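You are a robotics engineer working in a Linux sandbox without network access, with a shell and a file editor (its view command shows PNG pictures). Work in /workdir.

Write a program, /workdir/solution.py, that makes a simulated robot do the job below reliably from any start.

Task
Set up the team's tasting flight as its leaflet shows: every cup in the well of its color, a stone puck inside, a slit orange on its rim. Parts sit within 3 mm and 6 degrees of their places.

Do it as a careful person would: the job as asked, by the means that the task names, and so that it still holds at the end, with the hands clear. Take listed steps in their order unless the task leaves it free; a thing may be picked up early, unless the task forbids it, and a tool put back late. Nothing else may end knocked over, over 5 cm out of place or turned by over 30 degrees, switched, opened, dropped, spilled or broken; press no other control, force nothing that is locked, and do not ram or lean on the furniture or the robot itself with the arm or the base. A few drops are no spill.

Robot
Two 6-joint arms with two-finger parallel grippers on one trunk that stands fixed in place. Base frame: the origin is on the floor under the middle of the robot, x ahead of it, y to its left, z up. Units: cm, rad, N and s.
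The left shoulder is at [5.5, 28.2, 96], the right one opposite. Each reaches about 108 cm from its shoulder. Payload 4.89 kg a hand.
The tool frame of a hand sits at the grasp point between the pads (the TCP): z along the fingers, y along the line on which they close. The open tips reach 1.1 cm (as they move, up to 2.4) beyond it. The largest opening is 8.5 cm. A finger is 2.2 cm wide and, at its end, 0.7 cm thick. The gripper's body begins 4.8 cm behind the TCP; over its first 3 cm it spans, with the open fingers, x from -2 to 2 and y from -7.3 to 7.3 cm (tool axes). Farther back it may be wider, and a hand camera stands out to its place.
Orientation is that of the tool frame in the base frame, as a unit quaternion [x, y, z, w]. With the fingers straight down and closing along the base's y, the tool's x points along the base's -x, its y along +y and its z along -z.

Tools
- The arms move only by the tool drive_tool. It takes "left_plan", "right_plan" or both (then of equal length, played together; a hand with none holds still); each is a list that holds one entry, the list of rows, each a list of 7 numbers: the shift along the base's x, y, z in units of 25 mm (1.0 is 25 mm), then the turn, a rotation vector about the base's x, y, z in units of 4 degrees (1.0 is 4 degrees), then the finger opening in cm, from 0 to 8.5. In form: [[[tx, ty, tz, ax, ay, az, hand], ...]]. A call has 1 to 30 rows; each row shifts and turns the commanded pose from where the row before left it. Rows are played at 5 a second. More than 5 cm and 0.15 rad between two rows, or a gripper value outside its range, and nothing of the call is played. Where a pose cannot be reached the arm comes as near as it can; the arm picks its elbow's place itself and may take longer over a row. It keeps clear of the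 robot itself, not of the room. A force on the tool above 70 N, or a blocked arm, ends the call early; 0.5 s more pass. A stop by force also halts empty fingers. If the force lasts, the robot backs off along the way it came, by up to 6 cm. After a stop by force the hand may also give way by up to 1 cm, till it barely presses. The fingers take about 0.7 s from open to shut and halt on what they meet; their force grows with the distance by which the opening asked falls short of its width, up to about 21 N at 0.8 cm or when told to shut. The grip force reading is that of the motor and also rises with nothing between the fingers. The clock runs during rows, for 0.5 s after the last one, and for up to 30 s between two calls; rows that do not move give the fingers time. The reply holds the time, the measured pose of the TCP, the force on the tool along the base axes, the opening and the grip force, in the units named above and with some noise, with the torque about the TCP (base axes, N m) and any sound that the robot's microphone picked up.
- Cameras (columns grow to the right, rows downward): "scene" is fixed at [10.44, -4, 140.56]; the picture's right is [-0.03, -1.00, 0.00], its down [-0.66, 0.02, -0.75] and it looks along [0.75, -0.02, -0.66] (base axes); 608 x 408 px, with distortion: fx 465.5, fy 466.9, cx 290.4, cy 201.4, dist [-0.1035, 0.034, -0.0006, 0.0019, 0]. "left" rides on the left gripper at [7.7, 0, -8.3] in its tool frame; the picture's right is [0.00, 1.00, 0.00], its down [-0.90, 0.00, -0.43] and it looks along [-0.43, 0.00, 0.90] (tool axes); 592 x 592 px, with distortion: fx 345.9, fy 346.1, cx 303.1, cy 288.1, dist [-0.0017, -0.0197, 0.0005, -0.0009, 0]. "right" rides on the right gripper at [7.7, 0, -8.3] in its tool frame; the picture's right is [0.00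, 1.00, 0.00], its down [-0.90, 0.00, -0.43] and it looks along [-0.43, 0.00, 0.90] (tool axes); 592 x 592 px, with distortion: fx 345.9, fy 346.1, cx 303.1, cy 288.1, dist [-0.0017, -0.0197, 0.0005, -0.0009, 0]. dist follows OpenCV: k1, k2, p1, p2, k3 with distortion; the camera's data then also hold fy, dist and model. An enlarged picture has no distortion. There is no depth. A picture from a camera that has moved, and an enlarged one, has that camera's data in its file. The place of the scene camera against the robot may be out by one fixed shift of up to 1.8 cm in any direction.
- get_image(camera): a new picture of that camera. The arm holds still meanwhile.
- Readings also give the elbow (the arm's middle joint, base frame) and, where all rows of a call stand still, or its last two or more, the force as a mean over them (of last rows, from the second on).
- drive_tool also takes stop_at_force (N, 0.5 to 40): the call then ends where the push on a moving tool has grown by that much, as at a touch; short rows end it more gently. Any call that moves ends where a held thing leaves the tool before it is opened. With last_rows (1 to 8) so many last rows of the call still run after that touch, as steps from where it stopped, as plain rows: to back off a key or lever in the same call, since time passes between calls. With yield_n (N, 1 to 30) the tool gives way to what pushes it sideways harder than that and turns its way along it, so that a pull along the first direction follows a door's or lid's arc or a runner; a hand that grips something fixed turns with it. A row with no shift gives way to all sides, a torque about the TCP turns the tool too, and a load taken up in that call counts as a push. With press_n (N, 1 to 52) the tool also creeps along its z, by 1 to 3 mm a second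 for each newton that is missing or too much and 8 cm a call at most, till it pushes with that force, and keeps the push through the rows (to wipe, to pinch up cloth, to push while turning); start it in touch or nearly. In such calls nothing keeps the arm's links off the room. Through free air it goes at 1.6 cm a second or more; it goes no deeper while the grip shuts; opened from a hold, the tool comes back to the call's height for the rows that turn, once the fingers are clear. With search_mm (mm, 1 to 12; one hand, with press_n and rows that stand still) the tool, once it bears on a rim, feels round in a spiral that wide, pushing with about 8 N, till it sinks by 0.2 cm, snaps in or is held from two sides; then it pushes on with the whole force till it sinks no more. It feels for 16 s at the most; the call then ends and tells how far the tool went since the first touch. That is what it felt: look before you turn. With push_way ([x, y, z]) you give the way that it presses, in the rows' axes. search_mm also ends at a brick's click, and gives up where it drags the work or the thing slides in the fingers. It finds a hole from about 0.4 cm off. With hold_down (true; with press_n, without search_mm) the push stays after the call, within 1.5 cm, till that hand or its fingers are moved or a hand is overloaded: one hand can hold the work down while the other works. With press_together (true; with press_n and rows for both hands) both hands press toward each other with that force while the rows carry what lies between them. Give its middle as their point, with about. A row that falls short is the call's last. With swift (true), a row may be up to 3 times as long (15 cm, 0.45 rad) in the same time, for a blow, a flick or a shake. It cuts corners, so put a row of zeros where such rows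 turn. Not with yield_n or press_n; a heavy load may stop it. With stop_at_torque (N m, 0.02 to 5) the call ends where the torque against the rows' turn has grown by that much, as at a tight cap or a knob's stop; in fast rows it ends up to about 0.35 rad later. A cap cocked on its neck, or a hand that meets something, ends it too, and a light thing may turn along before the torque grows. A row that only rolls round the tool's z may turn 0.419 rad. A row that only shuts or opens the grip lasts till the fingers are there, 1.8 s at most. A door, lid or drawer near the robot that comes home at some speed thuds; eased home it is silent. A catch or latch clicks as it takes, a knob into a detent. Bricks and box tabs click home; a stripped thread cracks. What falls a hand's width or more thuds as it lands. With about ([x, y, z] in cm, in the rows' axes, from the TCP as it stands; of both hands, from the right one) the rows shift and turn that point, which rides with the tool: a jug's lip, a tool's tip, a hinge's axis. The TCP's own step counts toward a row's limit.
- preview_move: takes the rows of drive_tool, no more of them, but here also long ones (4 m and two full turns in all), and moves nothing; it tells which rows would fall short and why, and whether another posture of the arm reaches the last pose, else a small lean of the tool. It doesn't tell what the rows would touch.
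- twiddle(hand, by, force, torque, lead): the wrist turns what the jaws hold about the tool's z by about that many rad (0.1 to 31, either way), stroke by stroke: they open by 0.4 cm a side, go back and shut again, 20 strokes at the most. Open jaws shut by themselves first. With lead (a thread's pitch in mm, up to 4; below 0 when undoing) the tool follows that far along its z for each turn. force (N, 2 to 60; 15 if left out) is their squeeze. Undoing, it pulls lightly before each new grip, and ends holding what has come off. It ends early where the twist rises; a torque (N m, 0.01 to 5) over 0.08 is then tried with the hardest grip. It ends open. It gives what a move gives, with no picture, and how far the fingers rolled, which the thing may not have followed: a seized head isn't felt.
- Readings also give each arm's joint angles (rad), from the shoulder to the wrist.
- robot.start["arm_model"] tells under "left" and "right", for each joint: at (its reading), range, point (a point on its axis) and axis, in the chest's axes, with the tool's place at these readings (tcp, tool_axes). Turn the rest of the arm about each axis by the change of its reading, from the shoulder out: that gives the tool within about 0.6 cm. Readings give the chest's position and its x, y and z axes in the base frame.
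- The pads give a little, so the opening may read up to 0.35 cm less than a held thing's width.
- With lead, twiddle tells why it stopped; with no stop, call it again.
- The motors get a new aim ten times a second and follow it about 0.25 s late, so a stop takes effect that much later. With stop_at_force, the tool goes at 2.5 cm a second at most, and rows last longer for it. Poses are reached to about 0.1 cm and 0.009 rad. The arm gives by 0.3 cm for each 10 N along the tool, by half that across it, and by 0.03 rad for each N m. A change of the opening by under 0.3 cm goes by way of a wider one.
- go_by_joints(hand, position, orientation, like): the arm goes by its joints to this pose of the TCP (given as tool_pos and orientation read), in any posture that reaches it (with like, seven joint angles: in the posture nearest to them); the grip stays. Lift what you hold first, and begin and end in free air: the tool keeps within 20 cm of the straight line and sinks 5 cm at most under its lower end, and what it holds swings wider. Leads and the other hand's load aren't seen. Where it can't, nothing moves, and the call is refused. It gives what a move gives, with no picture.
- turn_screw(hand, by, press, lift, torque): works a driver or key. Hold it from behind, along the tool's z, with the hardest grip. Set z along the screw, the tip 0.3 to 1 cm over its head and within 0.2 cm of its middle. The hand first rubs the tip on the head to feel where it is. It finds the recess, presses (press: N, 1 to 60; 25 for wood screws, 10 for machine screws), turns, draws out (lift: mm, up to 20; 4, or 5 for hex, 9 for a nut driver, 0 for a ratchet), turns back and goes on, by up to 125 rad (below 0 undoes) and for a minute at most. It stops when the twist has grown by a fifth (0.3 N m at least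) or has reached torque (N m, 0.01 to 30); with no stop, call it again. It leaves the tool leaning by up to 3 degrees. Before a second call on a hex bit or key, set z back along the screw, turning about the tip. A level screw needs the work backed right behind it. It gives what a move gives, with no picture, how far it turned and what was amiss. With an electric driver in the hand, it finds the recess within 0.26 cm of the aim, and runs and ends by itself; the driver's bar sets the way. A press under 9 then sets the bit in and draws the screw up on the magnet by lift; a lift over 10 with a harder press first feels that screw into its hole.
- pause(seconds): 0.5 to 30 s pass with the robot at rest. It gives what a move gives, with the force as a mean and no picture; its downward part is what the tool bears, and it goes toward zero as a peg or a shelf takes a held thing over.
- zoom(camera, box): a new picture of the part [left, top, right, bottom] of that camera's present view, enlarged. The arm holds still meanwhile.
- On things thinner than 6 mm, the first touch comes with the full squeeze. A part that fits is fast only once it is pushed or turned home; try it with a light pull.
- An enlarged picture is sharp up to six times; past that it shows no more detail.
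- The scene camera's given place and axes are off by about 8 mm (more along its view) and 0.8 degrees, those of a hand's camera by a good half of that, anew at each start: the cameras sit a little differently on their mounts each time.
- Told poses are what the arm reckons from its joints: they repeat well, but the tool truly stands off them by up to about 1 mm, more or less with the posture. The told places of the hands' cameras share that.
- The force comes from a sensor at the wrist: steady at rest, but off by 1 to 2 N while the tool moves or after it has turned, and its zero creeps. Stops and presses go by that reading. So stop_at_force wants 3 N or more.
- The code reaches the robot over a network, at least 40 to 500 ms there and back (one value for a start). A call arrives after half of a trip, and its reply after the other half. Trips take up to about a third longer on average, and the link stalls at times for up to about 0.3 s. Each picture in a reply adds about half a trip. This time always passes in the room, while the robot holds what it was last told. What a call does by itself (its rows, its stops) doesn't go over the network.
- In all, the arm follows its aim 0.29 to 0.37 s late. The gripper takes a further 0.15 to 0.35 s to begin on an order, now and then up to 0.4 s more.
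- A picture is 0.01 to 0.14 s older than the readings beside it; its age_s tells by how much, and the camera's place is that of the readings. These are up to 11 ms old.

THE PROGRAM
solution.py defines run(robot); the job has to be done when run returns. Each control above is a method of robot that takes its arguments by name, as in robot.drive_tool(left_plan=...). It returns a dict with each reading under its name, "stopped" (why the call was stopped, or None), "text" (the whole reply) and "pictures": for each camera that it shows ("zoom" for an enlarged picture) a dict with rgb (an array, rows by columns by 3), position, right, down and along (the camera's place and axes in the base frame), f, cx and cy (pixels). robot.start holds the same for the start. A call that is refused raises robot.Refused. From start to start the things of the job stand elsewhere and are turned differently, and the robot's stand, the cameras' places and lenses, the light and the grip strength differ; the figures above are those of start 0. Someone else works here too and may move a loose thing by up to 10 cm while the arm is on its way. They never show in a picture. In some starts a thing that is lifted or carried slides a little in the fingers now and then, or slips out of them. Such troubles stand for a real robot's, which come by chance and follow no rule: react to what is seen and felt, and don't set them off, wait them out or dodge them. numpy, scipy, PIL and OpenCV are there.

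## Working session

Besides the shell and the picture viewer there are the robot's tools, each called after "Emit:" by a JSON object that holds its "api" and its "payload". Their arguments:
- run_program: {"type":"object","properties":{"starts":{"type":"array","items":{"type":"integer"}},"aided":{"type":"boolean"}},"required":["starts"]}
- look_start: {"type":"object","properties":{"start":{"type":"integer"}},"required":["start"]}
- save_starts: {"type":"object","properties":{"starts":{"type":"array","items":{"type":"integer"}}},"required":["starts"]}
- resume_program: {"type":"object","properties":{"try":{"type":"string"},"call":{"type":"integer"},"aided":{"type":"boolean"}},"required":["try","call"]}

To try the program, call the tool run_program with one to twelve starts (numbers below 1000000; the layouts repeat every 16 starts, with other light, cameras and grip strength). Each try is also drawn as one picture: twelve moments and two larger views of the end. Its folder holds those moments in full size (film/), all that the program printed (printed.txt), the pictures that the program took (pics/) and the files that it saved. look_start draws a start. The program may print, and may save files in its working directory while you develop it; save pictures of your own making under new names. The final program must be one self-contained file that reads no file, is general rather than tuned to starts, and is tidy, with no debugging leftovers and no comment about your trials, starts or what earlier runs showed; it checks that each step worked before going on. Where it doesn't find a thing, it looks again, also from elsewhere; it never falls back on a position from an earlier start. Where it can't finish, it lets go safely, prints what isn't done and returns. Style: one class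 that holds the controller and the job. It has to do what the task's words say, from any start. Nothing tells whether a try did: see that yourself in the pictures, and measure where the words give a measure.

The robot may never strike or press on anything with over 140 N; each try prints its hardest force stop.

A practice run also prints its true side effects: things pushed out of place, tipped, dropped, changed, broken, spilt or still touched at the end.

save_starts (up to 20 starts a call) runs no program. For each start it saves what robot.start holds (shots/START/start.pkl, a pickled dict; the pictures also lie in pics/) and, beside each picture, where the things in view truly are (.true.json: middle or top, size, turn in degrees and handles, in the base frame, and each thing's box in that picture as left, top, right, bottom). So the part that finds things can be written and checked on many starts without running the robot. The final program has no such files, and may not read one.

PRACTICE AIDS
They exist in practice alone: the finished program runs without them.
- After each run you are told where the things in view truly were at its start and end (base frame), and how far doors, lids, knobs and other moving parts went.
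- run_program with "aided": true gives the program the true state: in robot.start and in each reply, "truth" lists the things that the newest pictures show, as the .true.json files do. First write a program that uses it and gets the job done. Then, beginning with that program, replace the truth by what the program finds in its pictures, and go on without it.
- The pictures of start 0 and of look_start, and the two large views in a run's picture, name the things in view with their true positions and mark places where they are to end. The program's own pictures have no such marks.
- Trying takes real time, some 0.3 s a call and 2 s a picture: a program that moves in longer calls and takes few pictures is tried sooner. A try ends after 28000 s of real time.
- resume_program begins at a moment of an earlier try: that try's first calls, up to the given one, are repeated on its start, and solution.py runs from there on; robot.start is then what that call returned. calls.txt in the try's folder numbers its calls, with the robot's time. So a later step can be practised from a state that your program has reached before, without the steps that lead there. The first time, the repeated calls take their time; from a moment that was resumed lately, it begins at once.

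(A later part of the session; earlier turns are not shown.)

```bash
cd /workdir/dev && cat p3_job.py
```

```text
    # ------------------------------------------------------------------ surveying

    def tour(self, hand, stations):
        """The views of one hand's camera from stations (x, y, distance, yaw, lean) over the board's frame."""
        self.park(self.other(hand))
        self.opening[hand] = OPEN
        views = []
        for x, y, distance, yaw, lean in stations:
            pose = self.viewpoint(hand, self.on_board(x, y), distance, yaw, lean)
            if pose is not None:
                self.travel(hand, pose)
                views.append(self.look(hand))
        return views

    def heading(self, hand, point):
        return bearing(point - self.links[hand].base)

    def nearer_hand(self, point):
        return min(HANDS, key=lambda hand: np.linalg.norm(point[:2] - self.links[hand].base[:2]))

    def survey(self):
        """Look the whole work place over, calibrate the cameras, and list all parts."""
        for hand in HANDS:
            self.park(hand)
        views = [self.look("scene")]
        score, board = self.spot_board(views[0])
        self.log("spot", float(score))
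        if score < 2.7:
            score, board = max((self.spot_board(self.look(hand)) for hand in HANDS), key=lambda found: found[0])
        if score > 2.7 or self.board is None:
            self.board = board
        for hand in HANDS:
            stations = [(x, 4, 42, self.board[2] + 90, -10) for x in (-15, 15)]
            if hand not in self.mount:
                heading = self.heading(hand, self.on_board(0))
                stations += [(0, 0, 26, heading + roll, lean) for roll, lean in ((80, 0), (0, 15), (-80, 0))]
            found = self.tour(hand, stations)
            if hand not in self.mount:
                self.calibrate(found)
            views += found
        if "scene" not in self.mount:
            self.calibrate(views[:1])
        settled = [part for well in self.find_board(views) for part in self.inspect(well)]
        self.take_stock(views, settled)
        if any(sum(part.kind == kind for part in self.parts) < 5 for kind in STEPS):
            for hand, side in zip(HANDS, (-1, 1)):
                spots = [(side * x, y) for x, y in ((0, -8), (28, -8), (28, 16), (0, 16))]
                views += self.tour(hand, [(x, y, 36, self.heading(hand, self.on_board(x, y)), -15) for x, y in spots])
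            self.take_stock(views, settled)

    def close_up(self, well):
        """A view straight down into a well."""
        seat = self.place_of("cup", well)
        hand = self.nearer_hand(seat)
        views = self.tour(hand, [((well - 2) * WELL_PITCH, 0, 22, self.heading(hand, seat[:3]), -18)])
        if not views:
            raise Trouble("a cup cannot be looked into")
        return views[0]

    def inspect(self, well):
        """Look into the cup that stands in this well. Returns the parts there."""
        seat, views = self.place_of("cup", well), [self.close_up(well)]
        cup = new_part("cup", self.sight(views[0], rim_outline, seat, [1, 1, 0, 0, 0], "cup"))
        cup.color = self.cup_color(views, cup.pose)
        if cup.color != list(HUES)[well]:
            return [cup]
        if np.linalg.norm(cup.pose - seat) < 0.42:
            cup.well = well
        parts = [cup]
        lies, pose = self.find_puck_in(views[0], cup)
        if lies:
            parts.append(new_part("puck", pose, well))
            parts[-1].centred = lies == "flat" and np.linalg.norm(pose[:2] - cup.pose[:2]) < 0.22
        place = self.place_on(cup, "orange")
        pose, share, _ = fit_outline(views, orange_outline, place, [0.6, 0.6, 0, 14, 0])
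        self.log("inspect", well, cup.pose - seat, lies, pose - place, float(share))
        if share > 0.7:
            right = np.linalg.norm(pose[:2] - place[:2]) < 0.22 and abs(pose[3] - place[3]) < 4.5
            parts.append(new_part("orange", pose, well if right else None))
        return parts

    def take_stock(self, views, settled):
        """List the parts that the views show beside those in the wells."""
        self.parts = list(settled)
        self.leaflet = self.find_leaflet(views) or self.leaflet
        self.rack = self.find_rack(views)
        for color in HUES:
            pose = None if any(part.color == color for part in settled) else self.find_cup(views, color)
            if pose is not None:
                self.parts.append(new_part("cup", pose, color=color))
        self.parts += [new_part("puck", pose) for pose in self.find_pucks(views)]
        if self.rack is not None:
            self.parts += [new_part("orange", pose) for pose in self.find_racked(views)]

    # ------------------------------------------------------------------ planning

    def placed(self, kind, well):
        return next((part for part in self.parts if part.kind == kind and part.well == well), None)

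    def place_on(self, cup, kind):
        """The pose in which a puck or an orange is let go over this cup."""
        rim = cup.pose[:3] + [0, 0, CUP_HEIGHT]
        if kind == "puck":
            return np.array([*rim[:2], rim[2] + 0.2 - TIP_HEIGHT, 0, 0])
        yaw = self.board[2] + ORANGE_BEARING
        return np.array([*(rim + turn(2, yaw) @ [RIM_MIDDLE, 0, -SLIT_DEPTH]), yaw, 0])

    def place_of(self, kind, well):
        if kind == "cup":
            return np.array([*self.on_board((well - 2) * WELL_PITCH, 0, WELL_FLOOR), 0, 0])
        return self.place_on(self.placed("cup", well), kind)

    def hover(self, hand, kind, poses, grip):
        """The poses of the hand that would hold the part at carrying height over these poses."""
        poses = np.array(poses, float)
        poses[..., 2] = self.ceiling() + KINDS[kind].slide
        return self.within_reach(hand, holding(poses, grip))

    def lookout(self, hand, kind, poses, grip):
        """The poses of the hand at carrying height from which its camera sees these poses past a held part."""
        hands = self.hover(hand, kind, poses, grip)
        axes, angle = tool_axes(hands), KINDS[kind].sight + 0.2 * max(grip[4], 0)
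        eye, ray = hands[..., :3] + axes @ CAMERA, axes @ turn(1, -angle)[:, 2]
        target = poses[..., :3] + [0, 0, 1]
        hands[..., :3] += target - eye - ray * (target - eye)[..., 2:] / ray[..., 2:]
        return self.within_reach(hand, hands)

    def rack_shapes(self):
        return [] if self.rack is None else [prism(self.rack[:3], [3.5, 11.5, RACK_TOP], self.rack[3])]

    def effort(self, hand, part, poses, grip, opening):
        """How awkward it is for the hand to have the part at each of these poses (inf where it cannot be done),
        and the roll of its wrist there."""
        low, high = holding(poses, grip), self.hover(hand, part.kind, poses, grip)
        corner = low + UP * np.minimum(high[:, 2:3] - low[:, 2:3], STRAIGHT)
        way = np.vstack([low, (low + corner) / 2, corner, (corner + high) / 2, high,
                         self.lookout(hand, part.kind, poses, grip)])
        apart = [(np.linalg.norm(one.pose[:2] - poses[0, :2]), shape_of(one)) for one in self.parts if one is not part]
        supports = self.fixtures()[:1] + [shape for distance, shape in apart if distance < 2.7]
        others = self.fixtures()[1:] + [shape for distance, shape in apart if 2.7 <= distance < 25]
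        others += board_shapes(self.on_board, self.board[2])
        (supports if part.kind == "orange" else others).extend(self.rack_shapes())
        room = self.clearance(hand, way, hand_balls(opening), others, False).reshape(6, -1).min(0)
        rests = self.clearance(hand, low, hand_balls(width_of(part.kind)), supports, False) < 0 if opening else False
        arm = self.posture(hand, way)
        bend = arm.bend.reshape(6, -1).min(0)
        cost = 3 * np.clip(1.6 - room, 0, 2) ** 2 + 0.05 * np.maximum(32 - bend, 0) + 0.02 * abs(grip[4])
        return np.where((room < 0.25) | rests, np.inf, cost), arm.roll[:len(poses)]

    def plan(self, part, goal):
        """The least awkward way to take the part and to put it at the goal, or None."""
        kind, plans = KINDS[part.kind], []
        turns = np.outer(np.arange(0, 360, 180 if part.kind == "orange" else 10), [0, 0, 0, 1, 0])
        for lean, hand in itertools.product(kind.leans, HANDS):
            if plans and min(plan.cost for plan in plans) < 0.04 * abs(lean):
                break
            grip = planned_grip(part.kind, lean)
            taking, roll = self.effort(hand, part, part.pose + turns, grip, kind.wide)
            if not np.isfinite(taking).any():
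                continue
            putting, end_roll = self.effort(hand, part, goal + turns, grip, kind.loose)
            costs = (taking[:, None] + putting + 0.002 * np.abs(roll[:, None] - end_roll)
                     + 0.001 * (np.abs(roll[:, None]) + np.abs(end_roll)))
            first, last = np.unravel_index(costs.argmin(), costs.shape)
            if np.isfinite(costs[first, last]):
                plans.append(SimpleNamespace(part=part, hand=hand, grip=grip, cost=costs[first, last], well=None,
                                             start=part.pose + turns[first], goal=goal + turns[last]))
        return min(plans, key=lambda plan: plan.cost, default=None)

    def free_spots(self, part):
        """Poses on the table beside the board where the part would stand free."""
        shapes = [shape_of(one) for one in self.parts if one is not part] + self.fixtures()[1:]
        shapes += board_shapes(self.on_board, self.board[2]) + self.rack_shapes()
        points = [self.on_board(x, y) for x, y in itertools.product(range(-24, 25, 6), (-10, 10, 14))]
        return [np.array([*point, self.board[2] + ORANGE_BEARING, 0]) for point in points
                if min(prism_distance(shape, point + [0, 0, 0.5]) for shape in shapes) > 5]

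    def relay(self, part, goal):
        """A plan that brings the part to a spot from which it can be put at the goal, or None."""
        plans = []
        for spot in self.free_spots(part):
            first, stands = self.plan(part, spot), part.pose
            part.pose = spot
            second = first and self.plan(part, goal)
            part.pose = stands
            if second:
                first.cost += second.cost
                plans.append(first)
        return min(plans, key=lambda plan: plan.cost, default=None)

    def choose(self, kind, wells):
        """Share the loose parts out among the wells. Returns the plan to begin with, or None.

        Easy parts go first, but a cup that needs a leaning hand goes before the board fills up.
        """
        parts = [part for part in self.parts if part.kind == kind and part.well is None]
        plans, costs = {}, np.full((len(parts), len(wells)), 1000.0)
        for (i, part), (j, well) in itertools.product(enumerate(parts), enumerate(wells)):
            if kind != "cup" or part.color == list(HUES)[well]:
                plans[i, j] = self.plan(part, self.place_of(kind, well))
                costs[i, j] = plans[i, j].cost if plans[i, j] else 100
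        urgency = {pair: 0.12 * abs(plan.grip[4]) for pair, plan in plans.items() if plan and kind == "cup"}
        for i, j in sorted(zip(*linear_sum_assignment(costs)), key=lambda pair: costs[pair] - urgency.get(pair, 0)):
            if 6 < costs[i, j] < 1000:
                relay = self.relay(parts[i], self.place_of(kind, wells[j]))
                if relay and relay.cost + 2 < costs[i, j]:
                    return relay
            if plans.get((i, j)):
                plans[i, j].well = wells[j]
                return plans[i, j]
        return None

    # ------------------------------------------------------------------ handling

    @staticmethod
    def sight(view, outline, pose, spans, what):
        """The pose of a thing that should be within the spans of this one."""
        found, share, seen = fit_outline([view], outline, pose, spans)
        if share < 0.6 or seen < 0.25 or np.linalg.norm(found[:2] - pose[:2]) > 1.4 * max(spans[:2]):
            raise Trouble(f"the {what} is not where it should be")
        return found

    def holds(self, plan):
        return -0.45 < self.state[plan.hand + "_finger_gap"] - width_of(plan.part.kind) < 0.3

    def check_hold(self, plan):
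        if not self.holds(plan):
            raise Trouble(f"the {plan.part.kind} is not between the fingers")

    def take(self, plan):
        hand, part, kind = plan.hand, plan.part, KINDS[plan.part.kind]
        racked = part.kind == "orange" and abs(plan.start[2] - self.table - RACK_FLOOR) < 0.1
        outline = racked_outline if racked else kind.outline
        self.park(self.other(hand))
        self.opening[hand] = kind.wide
        self.travel(hand, self.lookout(hand, part.kind, plan.start, plan.grip))
        part.pose = self.sight(self.look(hand), outline, plan.start, [1, 1, 0, 8 * (part.kind == "orange"), 0], part.kind)
        above = self.hover(hand, part.kind, part.pose, plan.grip)
        self.glide(hand, [(above, 2.5)])
        if self.lower(hand, holding(part.pose, plan.grip)) > 0.25:
            raise Trouble(f"the hand met something over the {part.kind}")
        self.sight(self.look(hand), outline, part.pose, [0.3, 0.3, 0, 0, 0], part.kind)
        self.load[hand] = plan
        self.set_fingers(hand, max(width_of(part.kind) - 1.2, 0))
        self.check_hold(plan)
        plan.grip = grip_of(self.pose(hand), part.pose) * [1, 0, 1, 0, 1]
        if self.lift(hand, above):
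            raise Trouble(f"the {part.kind} did not come up")

    def follow_slide(self, plan, view):
        """Measure how far a held cup has slid in the fingers."""
        pose = self.pose(plan.hand)
        expected = carried(pose, plan.grip)
        slide = self.sight(view, cup_outline, expected - UP, [0.5, 0, 1.3, 0, 6], "held cup") - expected
        slide *= [np.hypot(*slide[:2]) > 0.22] * 2 + [slide[2] < -0.2, False, abs(slide[4]) > 3]
        if slide.any():
            self.log("SLIDE", slide)
        plan.grip = grip_of(pose, expected + slide) * [1, 0, 1, 0, 1]

    def approach(self, plan):
        """Carry the load over its place and look at both. Returns the pose that it is to get."""
        hand, kind, goal = plan.hand, plan.part.kind, plan.goal.copy()
        self.travel(hand, self.lookout(hand, kind, goal, plan.grip))
        self.check_hold(plan)
        view = self.look(hand)
        if kind == "cup":
            self.follow_slide(plan, view)
        if plan.well is not None and kind == "cup":
            goal[:2] = self.sight(view, well_outline, [*goal[:2], self.table, 0, 0], [1, 1, 0, 0, 0], "well")[:2]
        elif plan.well is not None:
            cup = self.placed("cup", plan.well)
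            cup.pose = self.sight(view, rim_outline, cup.pose, [0.5, 0.5, 0, 0, 0], "cup")
            goal[:3] = self.place_on(cup, kind)[:3]
        if self.glide(hand, [(self.hover(hand, kind, goal, plan.grip), 2.0)]):
            raise Trouble(f"the {kind} did not arrive")
        return goal

    def release(self, plan, goal):
        """Let the load go, and look at it from above."""
        hand, part = plan.hand, plan.part
        self.check_hold(plan)
        self.set_fingers(hand, KINDS[part.kind].loose)
        self.load[hand], part.pose, part.well = None, goal, plan.well
        self.lift(hand, self.hover(hand, part.kind, goal, plan.grip) + UP * 0.5)
        return self.look(hand)

    def set_down(self, plan):
        part, kind = plan.part, KINDS[plan.part.kind]
        goal = self.approach(plan)
        if not -0.35 < self.lower(plan.hand, holding(goal, plan.grip), 0.8, 0.4) < 1.0:
            raise Trouble(f"the {part.kind} did not come down on the table")
        part.pose = self.sight(self.release(plan, goal), kind.outline, goal, [0.6, 0.6, 0, 0, 0], part.kind)

    def put_cup(self, plan):
        """Lower the cup into its well; where it meets the well's edge, go the way that the edge pushes it."""
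        hand, goal = plan.hand, self.approach(plan)
        free, aim = np.array(self.stand(hand, 2)[hand + "_force"]), goal.copy()
        for _ in range(6):
            left = self.lower(hand, holding(aim, plan.grip), 1.3, 0.8)
            self.check_hold(plan)
            self.log("left", left)
            if left < 0.3:
                break
            self.play(hand, [self.pose(hand) - UP * 0.22], rest=2)
            push = self.state[hand + "_force"] - free
            self.play(hand, [self.pose(hand) + UP * 0.5], rest=1)
            self.log("push", push)
            if np.hypot(*push[:2]) > 1.5:
                aim[:2] += 0.1 * push[:2] / np.hypot(*push[:2])
            self.follow_slide(plan, self.look(hand))
        else:
            raise Trouble("the cup did not go into its well")
        plan.part.pose = self.sight(self.release(plan, goal), cup_outline, goal, [0.25, 0.25, 0, 0, 0], "placed cup")

    def put_puck(self, plan):
        """The fingers do not fit into the cup beside a puck: they let it go at the rim."""
        hand, cup, goal = plan.hand, self.placed("cup", plan.well), self.approach(plan)
        if self.lower(hand, holding(goal, plan.grip), 0.4) > 0.4:
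            raise Trouble("the puck met something over the cup")
        self.sight(self.look(hand), rim_outline, cup.pose, [0.3, 0.3, 0, 0, 0], "cup")
        self.centre_puck(plan.part, self.release(plan, goal))

    def centre_puck(self, puck, view):
        """Bring a puck flat into the middle of its cup."""
        cup = self.placed("cup", puck.well)
        for _ in range(7):
            cup.pose = self.sight(view, rim_outline, cup.pose, [0.3, 0.3, 0, 0, 0], "cup")
            lies, puck.pose = self.find_puck_in(view, cup)
            middle = cup.pose[:3] + [0, 0, CUP_FLOOR]
            way = middle - puck.pose[:3]
            self.log("puck lies", lies, way)
            puck.centred = lies == "flat" and np.linalg.norm(way) < 0.16
            if puck.centred:
                return
            if lies is None:
                raise Trouble("the puck is not in its cup")
            if lies == "edgewise":
                axis = turn(2, puck.pose[3])[:, 1]
                axis *= np.sign(axis @ way) or 1
                start = middle - axis * min(axis @ way - 0.15, 0.85)
                view = self.stroke(puck, start + [0, 0, 2 * PUCK_RADIUS], middle + 1.05 * axis - start,
                                   puck.pose[3] + np.array([0, 180]))
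            else:
                view = self.stroke(puck, middle - way / 2 + [0, 0, PUCK_HEIGHT], 1.1 * way, np.arange(0, 360, 10))
        raise Trouble("the puck does not come to the middle of its cup")

    def stroke(self, puck, spot, way, yaws):
        """Press the shut fingers on a spot of the puck, draw them along the way, and look at the outcome."""
        poses, options = np.array([[*spot, yaw, 0] for yaw in yaws], float), []
        for lean, hand in itertools.product(KINDS["puck"].leans, HANDS):
            costs, roll = self.effort(hand, puck, poses, touch_grip(lean), 0.0)
            here = self.pose(hand)
            costs += 0.01 * np.linalg.norm(here[:3] - spot) + 0.002 * np.abs(roll - self.posture(hand, here[None]).roll)
            options.append((costs.min(), hand, lean, poses[costs.argmin()]))
        cost, hand, lean, pose = min(options, key=lambda option: option[0])
        if not np.isfinite(cost):
            raise Trouble("the fingers cannot get at a puck")
        grip = touch_grip(lean)
        touch = holding(pose, grip)
        self.park(self.other(hand))
        self.opening[hand] = 0.0
        self.travel(hand, self.hover(hand, "puck", pose, grip))
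        self.stand(hand, 3)
        self.glide(hand, [(touch + UP * 3.6, 1.5)])
        left = self.lower(hand, touch, 0.6, 0.3)
        self.log("touch", left)
        if abs(left) < 1.8:
            self.glide(hand, [(touch + UP * left + [*way, 0, 0], 0.08)], press_n=3.0)
        self.glide(hand, [(self.pose(hand) + UP * 3.6, 0.8), (self.hover(hand, "puck", pose, grip), 1.5),
                          (self.lookout(hand, "puck", pose, grip), 2.5)])
        return self.look(hand)

    def put_orange(self, plan):
        """Feel along the orange for the spot where its slit takes the rim."""
        hand, orange, goal = plan.hand, plan.part, self.approach(plan)
        along = np.array([*turn(2, goal[3])[:, 0], 0, 0])
        for offset in (0, -0.1, 0.1, -0.2, 0.2, -0.3, 0.3, -0.42, 0.42):
            seated = holding(goal + offset * along, plan.grip)
            if offset:
                self.glide(hand, [(self.pose(hand) + UP * 0.5, 0.5), (seated + UP * (left + 0.5), 0.5)])
            left = self.lower(hand, seated, SLIT_DEPTH + 0.4, 0.5)
            if 0.25 < left < 1.15:
                left = self.lower(hand, seated, left, 0.3, force=8.0)
            self.check_hold(plan)
            self.log("left", offset, left)
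            if left < 1.15:
                break
        else:
            raise Trouble("the orange did not go onto the rim")
        orange.pose = self.sight(self.release(plan, goal), orange_outline, goal, [0.3, 0.3, 0, 6, 0], "placed orange")

    def fetch(self, plan):
        self.take(plan)
        if plan.well is None:
            self.set_down(plan)
        else:
            {"cup": self.put_cup, "puck": self.put_puck, "orange": self.put_orange}[plan.part.kind](plan)

    def rise(self, hand, height):
        pose = self.pose(hand)
        if pose[2] < height:
            self.glide(hand, [(pose + UP * min(3.6, height - pose[2]), 0.8),
                              (self.within_reach(hand, pose + UP * (height - pose[2])), 1.8)])

    def put_back(self, plan):
        """Stand the load on the table, at the least awkward spot that takes it."""
        hand, part = plan.hand, plan.part
        spots = self.free_spots(part) + [part.pose] * bool(abs(part.pose[2] - self.table) < 0.1)
        poses = np.array([[*spot[:3], yaw, 0] for spot in spots for yaw in part.pose[3] + np.arange(0, 360, 30)])
        costs = np.concatenate([self.effort(hand, part, some, plan.grip, KINDS[part.kind].loose)[0]
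                                for some in poses.reshape(len(spots), -1, 5)])
        costs += 0.02 * np.linalg.norm(poses[:, :2] - self.pose(hand)[:2], axis=1)
        for _ in range(4):
            plan.goal, plan.well = poses[costs.argmin()], None
            costs[np.linalg.norm(poses[:, :2] - plan.goal[:2], axis=1) < 5] = np.inf
            try:
                self.rise(hand, self.hover(hand, part.kind, plan.goal, plan.grip)[2])
                self.set_down(plan)
            except Trouble as trouble:
                print(trouble)
            if not self.load[hand] or not self.holds(plan):
                return
        self.lower(hand, self.pose(hand) - UP * 15)

    def let_go(self):
        """Get both hands empty and clear of the work."""
        for hand in HANDS:
            if self.load[hand] and self.holds(self.load[hand]):
                self.put_back(self.load[hand])
            gap = self.stand(hand, 2)[hand + "_finger_gap"]
            if self.load[hand]:
                self.set_fingers(hand, min(max(gap, width_of(self.load[hand].part.kind)) + 1.2, OPEN))
            self.load[hand] = None
            self.rise(hand, self.ceiling() + 4.5)

    # ------------------------------------------------------------------ the job

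    def wanting(self, kind):
        """The wells that lack a part of this kind and are ready for it."""
        return [well for well in range(5) if not self.placed(kind, well)
                and all(self.placed(earlier, well) for earlier in STEPS[:STEPS.index(kind)])]

    def undone(self):
        """What the flight still lacks, in words."""
        lacks = [f"the {kind} of the {color} well is not in its place"
                 for kind in STEPS for well, color in enumerate(HUES) if not self.placed(kind, well)]
        return lacks + [f"the puck of the {list(HUES)[puck.well]} well is not flat in the middle of its cup"
                        for puck in self.stray_pucks()]

    def stray_pucks(self):
        return [part for part in self.parts if part.kind == "puck" and part.well is not None and not part.centred]

    def build(self):
        """Take the leaflet's steps in their order. Returns whether anything was done."""
        busy = False
        for kind in STEPS:
            while self.wanting(kind):
                plan = self.choose(kind, self.wanting(kind))
                if plan is None:
                    self.misses[kind] += 1
                    if self.misses[kind] > 2:
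                        break
                    raise Trouble(f"no {kind} is found within reach")
                self.fetch(plan)
                busy = True
            for puck in self.stray_pucks() if kind == "puck" else ():
                cup, orange = self.placed("cup", puck.well), self.placed("orange", puck.well)
                plan = orange and self.relay(orange, orange.pose)
                if plan:
                    self.fetch(plan)
                if cup and (plan or not orange):
                    self.centre_puck(puck, self.close_up(cup.well))
                    busy = True
        return busy

    def work(self):
        """Survey and build in turns, till a survey finds nothing more to do."""
        checked = False
        for _ in range(14):
            try:
                self.survey()
                checked = not self.build()
                if checked:
                    break
            except (Trouble, self.robot.Refused) as trouble:
                print(f"{trouble}; looking again")
                self.log("TROUBLE", trouble)
                self.let_go()
        for hand in HANDS:
            self.park(hand)
        lacks = self.undone() + ["the finished flight was not checked"] * (not checked)
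        print("Not done: " + "; ".join(lacks) if lacks else "The tasting flight is set up.")
```

```bash
cd /workdir/dev && cat x_dev.py; cat mk.sh; cat mkres.py; cat common.py
```

```text
# ---- development tail: tracing
import pickle, sys, time, traceback
np.set_printoptions(precision=2, suppress=True, linewidth=220)
TRACE, DATA = [], dict(views={}, fits=[], truth={}, calls=[])
_fit = fit_outline
ZOOM = True


def fit_outline(views, outline, pose, spans):
    result = _fit(views, outline, pose, spans)
    caller = sys._getframe(1).f_code.co_name
    if caller not in ("calibrate", "confirm", "<genexpr>"):
        name = getattr(outline, "__name__", "?")
        DATA["fits"].append(([v.index for v in views], name, np.array(pose, float), spans, result))
        d = result[0] - pose
        d[:3] = d[:3] @ turn(2, pose[3])
        TRACE.append(f"  fit {views[0].index} {name[:-8]} {result[0]} d{d} {result[1]:.2f}/{result[2]:.2f}")
    return result


class Traced(TastingFlight):
    count = 0
    last = None

    def call(self, control, **arguments):
        reply = super().call(control, **arguments)
        self.count += 1
        hands = [h for h in HANDS if h + "_plan" in arguments]
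        DATA["calls"].append((self.count, control, {k: v for k, v in reply.items() if k not in ("pictures", "truth")}))
        if reply.get("stopped"):
            TRACE.append(f"  call {self.count} STOP {reply['stopped'].split(': ')[-1][:60]} " + " ".join(
                f"{self.pose(h)} F{np.array(reply[h + '_force'])} gap {reply[h + '_finger_gap']}" for h in hands))
        if control == "get_image" and reply.get("truth"):
            DATA["truth"][self.count] = reply["truth"]
        return reply

    def view(self, camera, picture):
        view = super().view(camera, picture)
        view.index = self.count
        DATA["views"][self.count] = dict(
            camera=camera, state={k: v for k, v in self.state.items() if k.split("_")[0] in HANDS},
            picture={k: v for k, v in picture.items() if k != "rgb"})
        return view

    def log(self, *a):
        if a[0] not in ("leaflet",):
            TRACE.append("  " + " ".join(f"{x:.2f}" if isinstance(x, float) else str(x) for x in a))

    def take(self, plan):
        part = plan.part
        TRACE.append(f"take {part.kind} call {self.count} t{self.state['time_s']:.0f} {plan.hand} lean {-plan.grip[4]:.0f} "
                     f"cost {plan.cost:.1f} {plan.start} -> {plan.goal}")
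        DATA.setdefault("snap", {})[self.count] = self.snapshot()
        return super().take(plan)

    def snapshot(self):
        return pickle.dumps({k: getattr(self, k) for k in ("mount", "board", "rack", "leaflet", "parts")})

    def zoom_leaflet(self):
        for hand in HANDS:
            self.park(hand)
        scene = self.look("scene")
        axes = turn(2, self.board[2] + self.leaflet[2]) @ turn(0, -LEAFLET_LEAN)
        corners = self.on_board(*self.leaflet[:2]) + np.array([[x, 0, z] for x in (5, 22) for z in (1, 11)]) @ axes.T
        px = project(scene, corners)
        box = [int(v) for v in (*np.maximum(px.min(0), 0), *np.minimum(px.max(0), [607, 407]))]
        try:
            zoom = self.call("zoom", camera="scene", box=box)["pictures"]["zoom"]
            DATA["views"][self.count] = dict(camera="zoom", picture={k: v for k, v in zoom.items() if k != "rgb"})
            DATA["leaflet_zoom"] = (zoom, corners)
        except Exception as e:
            TRACE.append(f"zoom failed {e}")

    def set_fingers(self, hand, opening):
        super().set_fingers(hand, opening)
        TRACE.append(f"  fingers {opening:.1f}: gap {self.state[hand + '_finger_gap']} grip {self.state[hand + '_grasp_force']} "
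                     f"F{np.array(self.state[hand + '_force'])}")

    def survey(self):
        first = self.board is None
        DATA.setdefault("snap", {})[self.count] = self.snapshot()
        TRACE.append(f"survey call {self.count} t{self.state['time_s']:.0f}")
        super().survey()
        if first and ZOOM:
            self.zoom_leaflet()
        TRACE.append(f"survey done call {self.count} board {self.board} " + " ".join(p.kind[0] + str("" if p.well is None else p.well) for p in self.parts))


def run(robot):
    flight = Traced(robot)
    try:
        flight.work()
    except Exception:
        print(traceback.format_exc()[-400:]); TRACE.append(traceback.format_exc())
    print("calls", flight.count, "time", flight.state["time_s"])
    open("trace.txt", "w").write("\n".join(TRACE) + "\n")
    DATA.update(mount=flight.mount, board=flight.board, start=robot.start)
    pickle.dump(DATA, open("data.pkl", "wb"))
#!/bin/sh
cd /workdir && cat dev/p[0-9]_*.py dev/${1:-x_dev}.py > solution.py && python3 -c "import ast;ast.parse(open('/workdir/solution.py').read())" && wc -l solution.py
"""usage: mkres.py TRY CALL BODY : builds solution.py that resumes with the class state of that try"""
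import sys,base64,subprocess,pickle
sys.path.insert(0,'/workdir/dev')
from common import *
name,call,body=sys.argv[1],int(sys.argv[2]),sys.argv[3]
D=load_run(name); st={k:v for k,v in D['start'].items() if k not in('truth',)}
st['pictures']={c:{k:v for k,v in p.items() if k!='rgb'} for c,p in st['pictures'].items()}
state={}
for c,_,r in D['calls']:
    if c<=call: state.update(r)
snap=D.get('snap',{}); keys=[k for k in snap if k<=call]
snap=pickle.loads(snap[max(keys)]) if keys else dict(mount=D['mount'],board=D['board'])
blob=base64.b64encode(pickle.dumps(dict(start=st,state=state,snap=snap))).decode()
head=f'''
import base64
SAVED = pickle.loads(base64.b64decode("{blob}"))

def restore(cls, robot):
    flight = cls(SimpleNamespace(start=SAVED["start"]))
    flight.robot = robot
    flight.state.update(SAVED["state"]); flight.state.update(robot.start)
    flight.__dict__.update(SAVED["snap"])
    flight.aim = {{hand: flight.reading(hand) for hand in HANDS}}
    flight.opening = {{hand: min(round(flight.state[hand + "_finger_gap"], 1), OPEN) for hand in HANDS}}
    return flight

def finish(flight):
    open("trace.txt", "w").write("\\n".join(TRACE) + "\\n")
    DATA.update(mount=flight.mount, board=flight.board, start=SAVED["start"])
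    pickle.dump(DATA, open("data.pkl", "wb"))
'''
base=open('/workdir/dev/x_dev.py').read().split('def run(robot)')[0]
open('/workdir/dev/x_res.py','w').write(base+head+open(f'/workdir/dev/{body}.py').read())
subprocess.run(['/workdir/dev/mk.sh','x_res'])
import sys,pickle,glob,numpy as np,cv2,os
sys.path.insert(0,'/workdir/dev')
src=''.join(open(f).read() for f in sorted(glob.glob('/workdir/dev/p[0-9]_*.py')))
exec(compile(src,'flight','exec'))
np.set_printoptions(precision=2,suppress=True,linewidth=200)
class FakeRobot:
    class Refused(Exception): pass
    def __init__(s,start): s.start=start
def surveys(only=None):
    for p in sorted(glob.glob('/workdir/runs/008_start*/survey.pkl')):
        n=int(p.split('start')[-1].split('/')[0])
        if only and n not in only: continue
        yield n,pickle.load(open(p,'rb'))
def montage(ims,cols,path,scale=1):
    h=max(i.shape[0] for i in ims); w=max(i.shape[1] for i in ims); out=np.zeros((-(-len(ims)//cols)*h,cols*w,3),np.uint8)
    for k,i in enumerate(ims):
        if i.ndim==2: i=np.repeat(i[...,None],3,2)
        out[k//cols*h:k//cols*h+i.shape[0],k%cols*w:k%cols*w+i.shape[1]]=i
    if scale!=1: out=cv2.resize(out,None,fx=scale,fy=scale,interpolation=cv2.INTER_AREA if scale<1 else cv2.INTER_CUBIC)
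    cv2.imwrite(path,out[...,::-1])
def reload_view(f,v):
    if v.camera!='scene': f.state.update(v.state)
    pic=dict(rgb=v.rgb,position=v.told_position,right=v.told_axes[:,0],down=v.told_axes[:,1],along=v.told_axes[:,2],f=v.focal[0],fy=v.focal[1],cx=v.centre[0],cy=v.centre[1],dist=v.dist)
    w=f.view(v.camera,pic); w.state=getattr(v,'state',None); return w
def truth_of(d):
    T={}
    for t in d['truth']:
        for a in t or []: T[(a['name'],tuple(np.round(a['centre'],0)))]=a
    return list(T.values())
def draw(im,view,outline,pose,col=(0,255,255),k=1):
    pose=np.array(pose,float); L=outline((view.position-pose[:3])@upright(pose))
    for u in project(view,pose[:3]+L[:,:3]@upright(pose).T):
        if np.isfinite(u).all(): cv2.circle(im,tuple(np.round((u+.5)*k-.5).astype(int)),0 if k<3 else 1,col,-1)
def load_run(name):
    folder=f'/workdir/runs/{name}' if os.path.isdir(f'/workdir/runs/{name}') else sorted(glob.glob(f'/workdir/runs/{name}*'))[0]; D=pickle.load(open(folder+'/data.pkl','rb')); D['folder']=folder
    f=TastingFlight(FakeRobot(D['start'])); f.mount=D['mount']; f.board=D['board']; D['f']=f
    D['reply']={c:r for c,_,r in D['calls']}
    return D
def get_view(D,i):
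    v=D['views'][i]; f=D['f']; f.state.update(v['state'])
    files=sorted(glob.glob(D['folder']+'/pics/*.png')); files=[x for x in files if not os.path.basename(x).startswith('000_')]
    rgb=cv2.imread(files[sorted(D['views']).index(i)])[...,::-1]
    return f.view(v['camera'],dict(v['picture'],rgb=rgb))
def crop(view,point,size,out=300,outlines=()):
    u=project(view,np.array(point[:3],float)); s=view.focal[0]/np.linalg.norm(view.position-point[:3])*size; k=out/s
    M=np.array([[k,0,out/2-k*u[0]],[0,k,out/2-k*u[1]]]); im=cv2.warpAffine(view.rgb,M,(out,out),flags=cv2.INTER_CUBIC)
    for o,pose,*col in outlines:
        pose=np.array(pose,float); L=o((view.position-pose[:3])@upright(pose))
        for p in project(view,pose[:3]+L[:,:3]@upright(pose).T):
            if np.isfinite(p).all(): cv2.circle(im,tuple(np.round(M@[*p,1]).astype(int)),0,col[0] if col else (0,255,255),-1)
    return im

def runs(pat):
    for folder in sorted(glob.glob(f'/workdir/runs/{pat}')):
        if os.path.exists(folder+'/data.pkl'): yield os.path.basename(folder),load_run(os.path.basename(folder))
```

```bash
cd /workdir && dev/mk.sh && python3 - <<'E'
import ast,builtins,sys
src=open('solution.py').read(); t=ast.parse(src)
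g={}
exec(compile(src,'s','exec'),g)
# crude undefined-name check
import symtable
def walk(tb):
    for s in tb.get_symbols():
        if s.is_global() and s.is_referenced() and s.get_name() not in g and not hasattr(builtins,s.get_name()): print('undefined',tb.get_name(),s.get_name())
    for c in tb.get_children(): walk(c)
walk(symtable.symtable(src,'s','exec'))
import re
attrs=set(re.findall(r'self\.(\w+)',src)); have=set(dir(g['Traced']))|set(re.findall(r'self\.(\w+)(?:, self\.\w+)*(?: = self\.\w+)* = ',src))
print(attrs-have)
E
```

```text
1501 solution.py
undefined top shape
set()
```

Emit:
{"api": "run_program", "payload": {"starts": [2,12,14,47], "aided": true}}

```text
start 2: the program ran to its end; ended at 1062 s after 539 calls; force stops 0; side effects: none; picture: runs/017_start2/film.png
truly, at the start (base frame, cm): red tasting cup middle [86.4, -8.2, 76.8], turned -26.0 degrees; chilling stone puck middle [38.6, -0.1, 74.8], turned 51.0 degrees; orange half-wheel middle [69.0, -30.1, 75.9], turned 39.0 degrees; yellow tasting cup middle [65.5, 16.2, 76.8], turned 12.0 degrees; chilling stone puck middle [40.9, 7.7, 74.8], turned 85.0 degrees; orange half-wheel middle [71.8, -33.5, 75.9], turned 39.0 degrees; green tasting cup middle [98.5, -19.4, 76.8], turned 48.0 degrees; chilling stone puck middle [64.6, -24.4, 74.8], turned 150.0 degrees; orange half-wheel middle [74.5, -36.9, 75.9], turned 39.0 degrees; pink tasting cup middle [74.1, 7.0, 76.8], turned -139.0 degrees; chilling stone puck middle [46.5, -12.5, 74.8], turned 97.0 degrees; orange half-wheel middle [77.3, -40.4, 75.9], turned 39.0 degrees; blue tasting cup middle [80.4, -0.5, 76.8], turned -43.0 degrees; chilling stone puck middle [56.2, -12.4, 74.8], turned 81.0 degrees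; orange half-wheel middle [80.1, -43.8, 75.9], turned 39.0 degrees; garnish rest middle [74.5, -36.9, 74.6], turned -51.0 degrees
truly, at the end (base frame, cm): red tasting cup middle [58.9, -2.2, 77.7], turned -15.0 degrees; chilling stone puck middle [65.0, -8.3, 77.1], turned 27.0 degrees; orange half-wheel middle [69.0, -30.1, 75.9], turned 39.0 degrees; yellow tasting cup middle [64.8, -8.2, 77.7], turned -8.0 degrees; chilling stone puck middle [58.9, -2.3, 77.1], turned 89.0 degrees; orange half-wheel middle [85.1, -25.6, 80.3], turned 10.0 degrees; green tasting cup middle [70.8, -14.2, 77.7], turned 58.0 degrees; chilling stone puck middle [70.8, -14.2, 77.1], turned 156.0 degrees; orange half-wheel middle [74.5, -36.9, 75.9], turned 39.0 degrees; pink tasting cup middle [76.7, -20.1, 77.7], turned -159.0 degrees; chilling stone puck middle [82.7, -25.9, 77.1], turned 82.0 degrees; orange half-wheel middle [77.3, -40.4, 75.9], turned 39.0 degrees; blue tasting cup middle [82.6, -26.0, 77.7], turned -63.0 degrees; chilling stone puck middle [76.8, -20.0, 77.1], turned 115.0 degrees; orange half-wheel middle [80.1, -43.8, 75.9], turned 39.0 degrees
the puck is not in its cup; looking again
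the puck does not come to the middle of its cup; looking again
the puck does not come to the middle of its cup; looking again
no orange is found within reach; looking again
no orange is found within reach; looking again
Not done: the orange of the red well is not in its place; the orange of the yellow well is not in its place; the orange of the green well is not in its place; the orange of the pink well is not in its place
calls 539 time 1061.8

start 12: the program ran to its end; ended at 658 s after 335 calls; force stops 0; side effects: none; picture: runs/017_start12/film.png
truly, at the start (base frame, cm): red tasting cup middle [93.4, -0.5, 76.8], turned -74.0 degrees; chilling stone puck middle [45.4, 8.6, 74.8], turned 3.0 degrees; orange half-wheel middle [80.7, -25.5, 75.9], turned 49.0 degrees; yellow tasting cup middle [72.0, 23.5, 76.8], turned 158.0 degrees; chilling stone puck middle [55.1, -3.3, 74.8], turned 9.0 degrees; orange half-wheel middle [84.0, -28.4, 75.9], turned 49.0 degrees; green tasting cup middle [97.0, -8.4, 76.8], turned -42.0 degrees; chilling stone puck middle [62.2, -2.8, 74.8], turned 56.0 degrees; orange half-wheel middle [87.3, -31.3, 75.9], turned 49.0 degrees; pink tasting cup middle [77.1, 16.6, 76.8], turned -168.0 degrees; chilling stone puck middle [53.6, 4.0, 74.8], turned 28.0 degrees; orange half-wheel middle [90.6, -34.2, 75.9], turned 49.0 degrees; blue tasting cup middle [84.5, 5.4, 76.8], turned -51.0 degrees; chilling stone puck middle [73.6, -23.0, 74.8], turned -20.0 degrees; orange half-wheel middle [93.9, -37.1, 75.9], turned 49.0 degrees; hockey stick serving board middle [81.2, -6.2, 74.9], turned -45.0 degrees
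truly, at the end (base frame, cm): red tasting cup middle [65.9, 4.8, 77.7], turned -64.0 degrees; chilling stone puck middle [83.8, -13.0, 77.1], turned -18.0 degrees; orange half-wheel middle [68.3, 5.3, 80.3], turned 10.0 degrees; yellow tasting cup middle [71.9, -1.1, 77.7], turned 138.0 degrees; chilling stone puck middle [66.0, 4.9, 77.1], turned 9.0 degrees; orange half-wheel middle [74.3, -0.6, 80.3], turned 10.0 degrees; green tasting cup middle [77.9, -7.1, 77.7], turned -32.0 degrees; chilling stone puck middle [77.9, -7.1, 77.1], turned 49.0 degrees; orange half-wheel middle [80.3, -6.6, 80.3], turned 10.0 degrees; pink tasting cup middle [83.7, -13.0, 77.7], turned -149.0 degrees; chilling stone puck middle [71.9, -1.1, 77.1], turned 13.0 degrees; orange half-wheel middle [86.0, -12.5, 80.3], turned 10.0 degrees; blue tasting cup middle [89.7, -19.0, 77.7], turned -59.0 degrees; chilling stone puck middle [89.8, -19.0, 77.1], turned -25.0 degrees; orange half-wheel middle [92.1, -18.5, 80.3], turned 10.0 degrees
the cup is not where it should be; looking again
The tasting flight is set up.
calls 335 time 658.0

start 14: the program ran to its end; ended at 779 s after 397 calls; force stops 0; side effects: none; picture: runs/017_start14/film.png
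truly, at the start (base frame, cm): red tasting cup middle [92.0, -3.2, 76.8], turned -45.0 degrees; chilling stone puck middle [48.4, 2.9, 74.8], turned 135.0 degrees; orange half-wheel middle [80.0, -24.5, 75.9], turned 45.0 degrees; yellow tasting cup middle [76.4, 19.5, 76.8], turned 133.0 degrees; chilling stone puck middle [48.0, 15.5, 74.8], turned 160.0 degrees; orange half-wheel middle [83.1, -27.6, 75.9], turned 45.0 degrees; green tasting cup middle [100.5, -11.9, 76.8], turned -60.0 degrees; chilling stone puck middle [66.3, -14.2, 74.8], turned -37.0 degrees; orange half-wheel middle [86.2, -30.8, 75.9], turned 45.0 degrees; pink tasting cup middle [79.5, 10.8, 76.8], turned -57.0 degrees; chilling stone puck middle [40.9, 9.4, 74.8], turned 71.0 degrees; orange half-wheel middle [89.3, -33.9, 75.9], turned 45.0 degrees; blue tasting cup middle [88.9, 5.5, 76.8], turned -29.0 degrees; chilling stone puck middle [62.4, -3.2, 74.8], turned -172.0 degrees; orange half-wheel middle [92.3, -37.0, 75.9], turned 45.0 degrees
truly, at the end (base frame, cm): red tasting cup middle [66.0, 4.8, 77.7], turned -35.0 degrees; chilling stone puck middle [66.1, 4.8, 77.1], turned 154.0 degrees; orange half-wheel middle [80.3, -6.6, 80.3], turned 10.0 degrees; yellow tasting cup middle [71.9, -1.2, 77.7], turned 113.0 degrees; chilling stone puck middle [83.9, -13.0, 77.1], turned 139.0 degrees; orange half-wheel middle [68.5, 5.2, 80.3], turned 10.0 degrees; green tasting cup middle [77.9, -7.1, 77.7], turned -50.0 degrees; chilling stone puck middle [72.0, -1.2, 77.1], turned -38.0 degrees; orange half-wheel middle [74.4, -0.8, 80.3], turned 10.0 degrees; pink tasting cup middle [83.8, -13.1, 77.7], turned -89.0 degrees; chilling stone puck middle [89.7, -19.0, 77.1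], turned 32.0 degrees; orange half-wheel middle [86.3, -12.6, 80.3], turned 10.0 degrees; blue tasting cup middle [89.6, -19.0, 77.7], turned -38.0 degrees; chilling stone puck middle [78.0, -7.0, 77.1], turned -174.0 degrees; orange half-wheel middle [92.1, -18.6, 80.3], turned 10.0 degrees
the cup did not go into its well; looking again
the cup is not where it should be; looking again
the cup is not where it should be; looking again
The tasting flight is set up.
calls 397 time 778.5

start 47: the program ran to its end; ended at 559 s after 307 calls; force stops 0; side effects: none; picture: runs/017_start47/film.png
truly, at the start (base frame, cm): red tasting cup middle [75.6, 60.9, 76.8], turned -17.0 degrees; chilling stone puck middle [55.5, 31.8, 74.8], turned 29.0 degrees; orange half-wheel middle [79.9, 33.9, 75.9], turned 81.0 degrees; yellow tasting cup middle [28.8, 31.8, 76.8], turned -30.0 degrees; chilling stone puck middle [42.5, 36.2, 74.8], turned -123.0 degrees; orange half-wheel middle [84.3, 33.2, 75.9], turned 81.0 degrees; green tasting cup middle [87.8, 61.3, 76.8], turned 9.0 degrees; chilling stone puck middle [69.4, 30.4, 74.8], turned 29.0 degrees; orange half-wheel middle [88.6, 32.5, 75.9], turned 81.0 degrees; pink tasting cup middle [51.5, 60.5, 76.8], turned 8.0 degrees; chilling stone puck middle [43.1, 30.3, 74.8], turned -58.0 degrees; orange half-wheel middle [93.0, 31.8, 75.9], turned 81.0 degrees; blue tasting cup middle [65.3, 61.8, 76.8], turned 46.0 degrees; chilling stone puck middle [63.5, 34.4, 74.8], turned 15.0 degrees; orange half-wheel middle [97.3, 31.1, 75.9], turned 81.0 degrees; hockey stick serving board middle [66.8, 48.1, 74.9], turned 0.0 degrees
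truly, at the end (base frame, cm): red tasting cup middle [48.3, 45.1, 77.7], turned -16.0 degrees; chilling stone puck middle [73.6, 45.1, 77.1], turned 49.0 degrees; orange half-wheel middle [83.3, 47.1, 80.3], turned 55.0 degrees; yellow tasting cup middle [56.6, 45.1, 77.7], turned -21.0 degrees; chilling stone puck middle [81.8, 45.1, 77.1], turned -113.0 degrees; orange half-wheel middle [84.3, 33.2, 75.9], turned 81.0 degrees; green tasting cup middle [65.0, 45.0, 77.7], turned -1.0 degrees; chilling stone puck middle [56.6, 45.2, 77.1], turned 60.0 degrees; orange half-wheel middle [88.6, 32.5, 75.9], turned 81.0 degrees; pink tasting cup middle [73.4, 45.0, 77.7], turned -9.0 degrees; chilling stone puck middle [48.4, 45.0, 77.1], turned -33.0 degrees; orange half-wheel middle [93.0, 31.8, 75.9], turned 81.0 degrees; blue tasting cup middle [81.8, 45.1, 77.7], turned 26.0 degrees; chilling stone puck middle [65.1, 45.0, 77.1], turned 29.0 degrees; orange half-wheel middle [97.3, 31.1, 75.9], turned 81.0 degrees; hockey stick serving board middle [66.8, 48.1, 74.9], turned 0.0 degrees
no orange is found within reach; looking again
no orange is found within reach; looking again
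Not done: the orange of the red well is not in its place; the orange of the yellow well is not in its place; the orange of the green well is not in its place; the orange of the pink well is not in its place
calls 307 time 559.0
```

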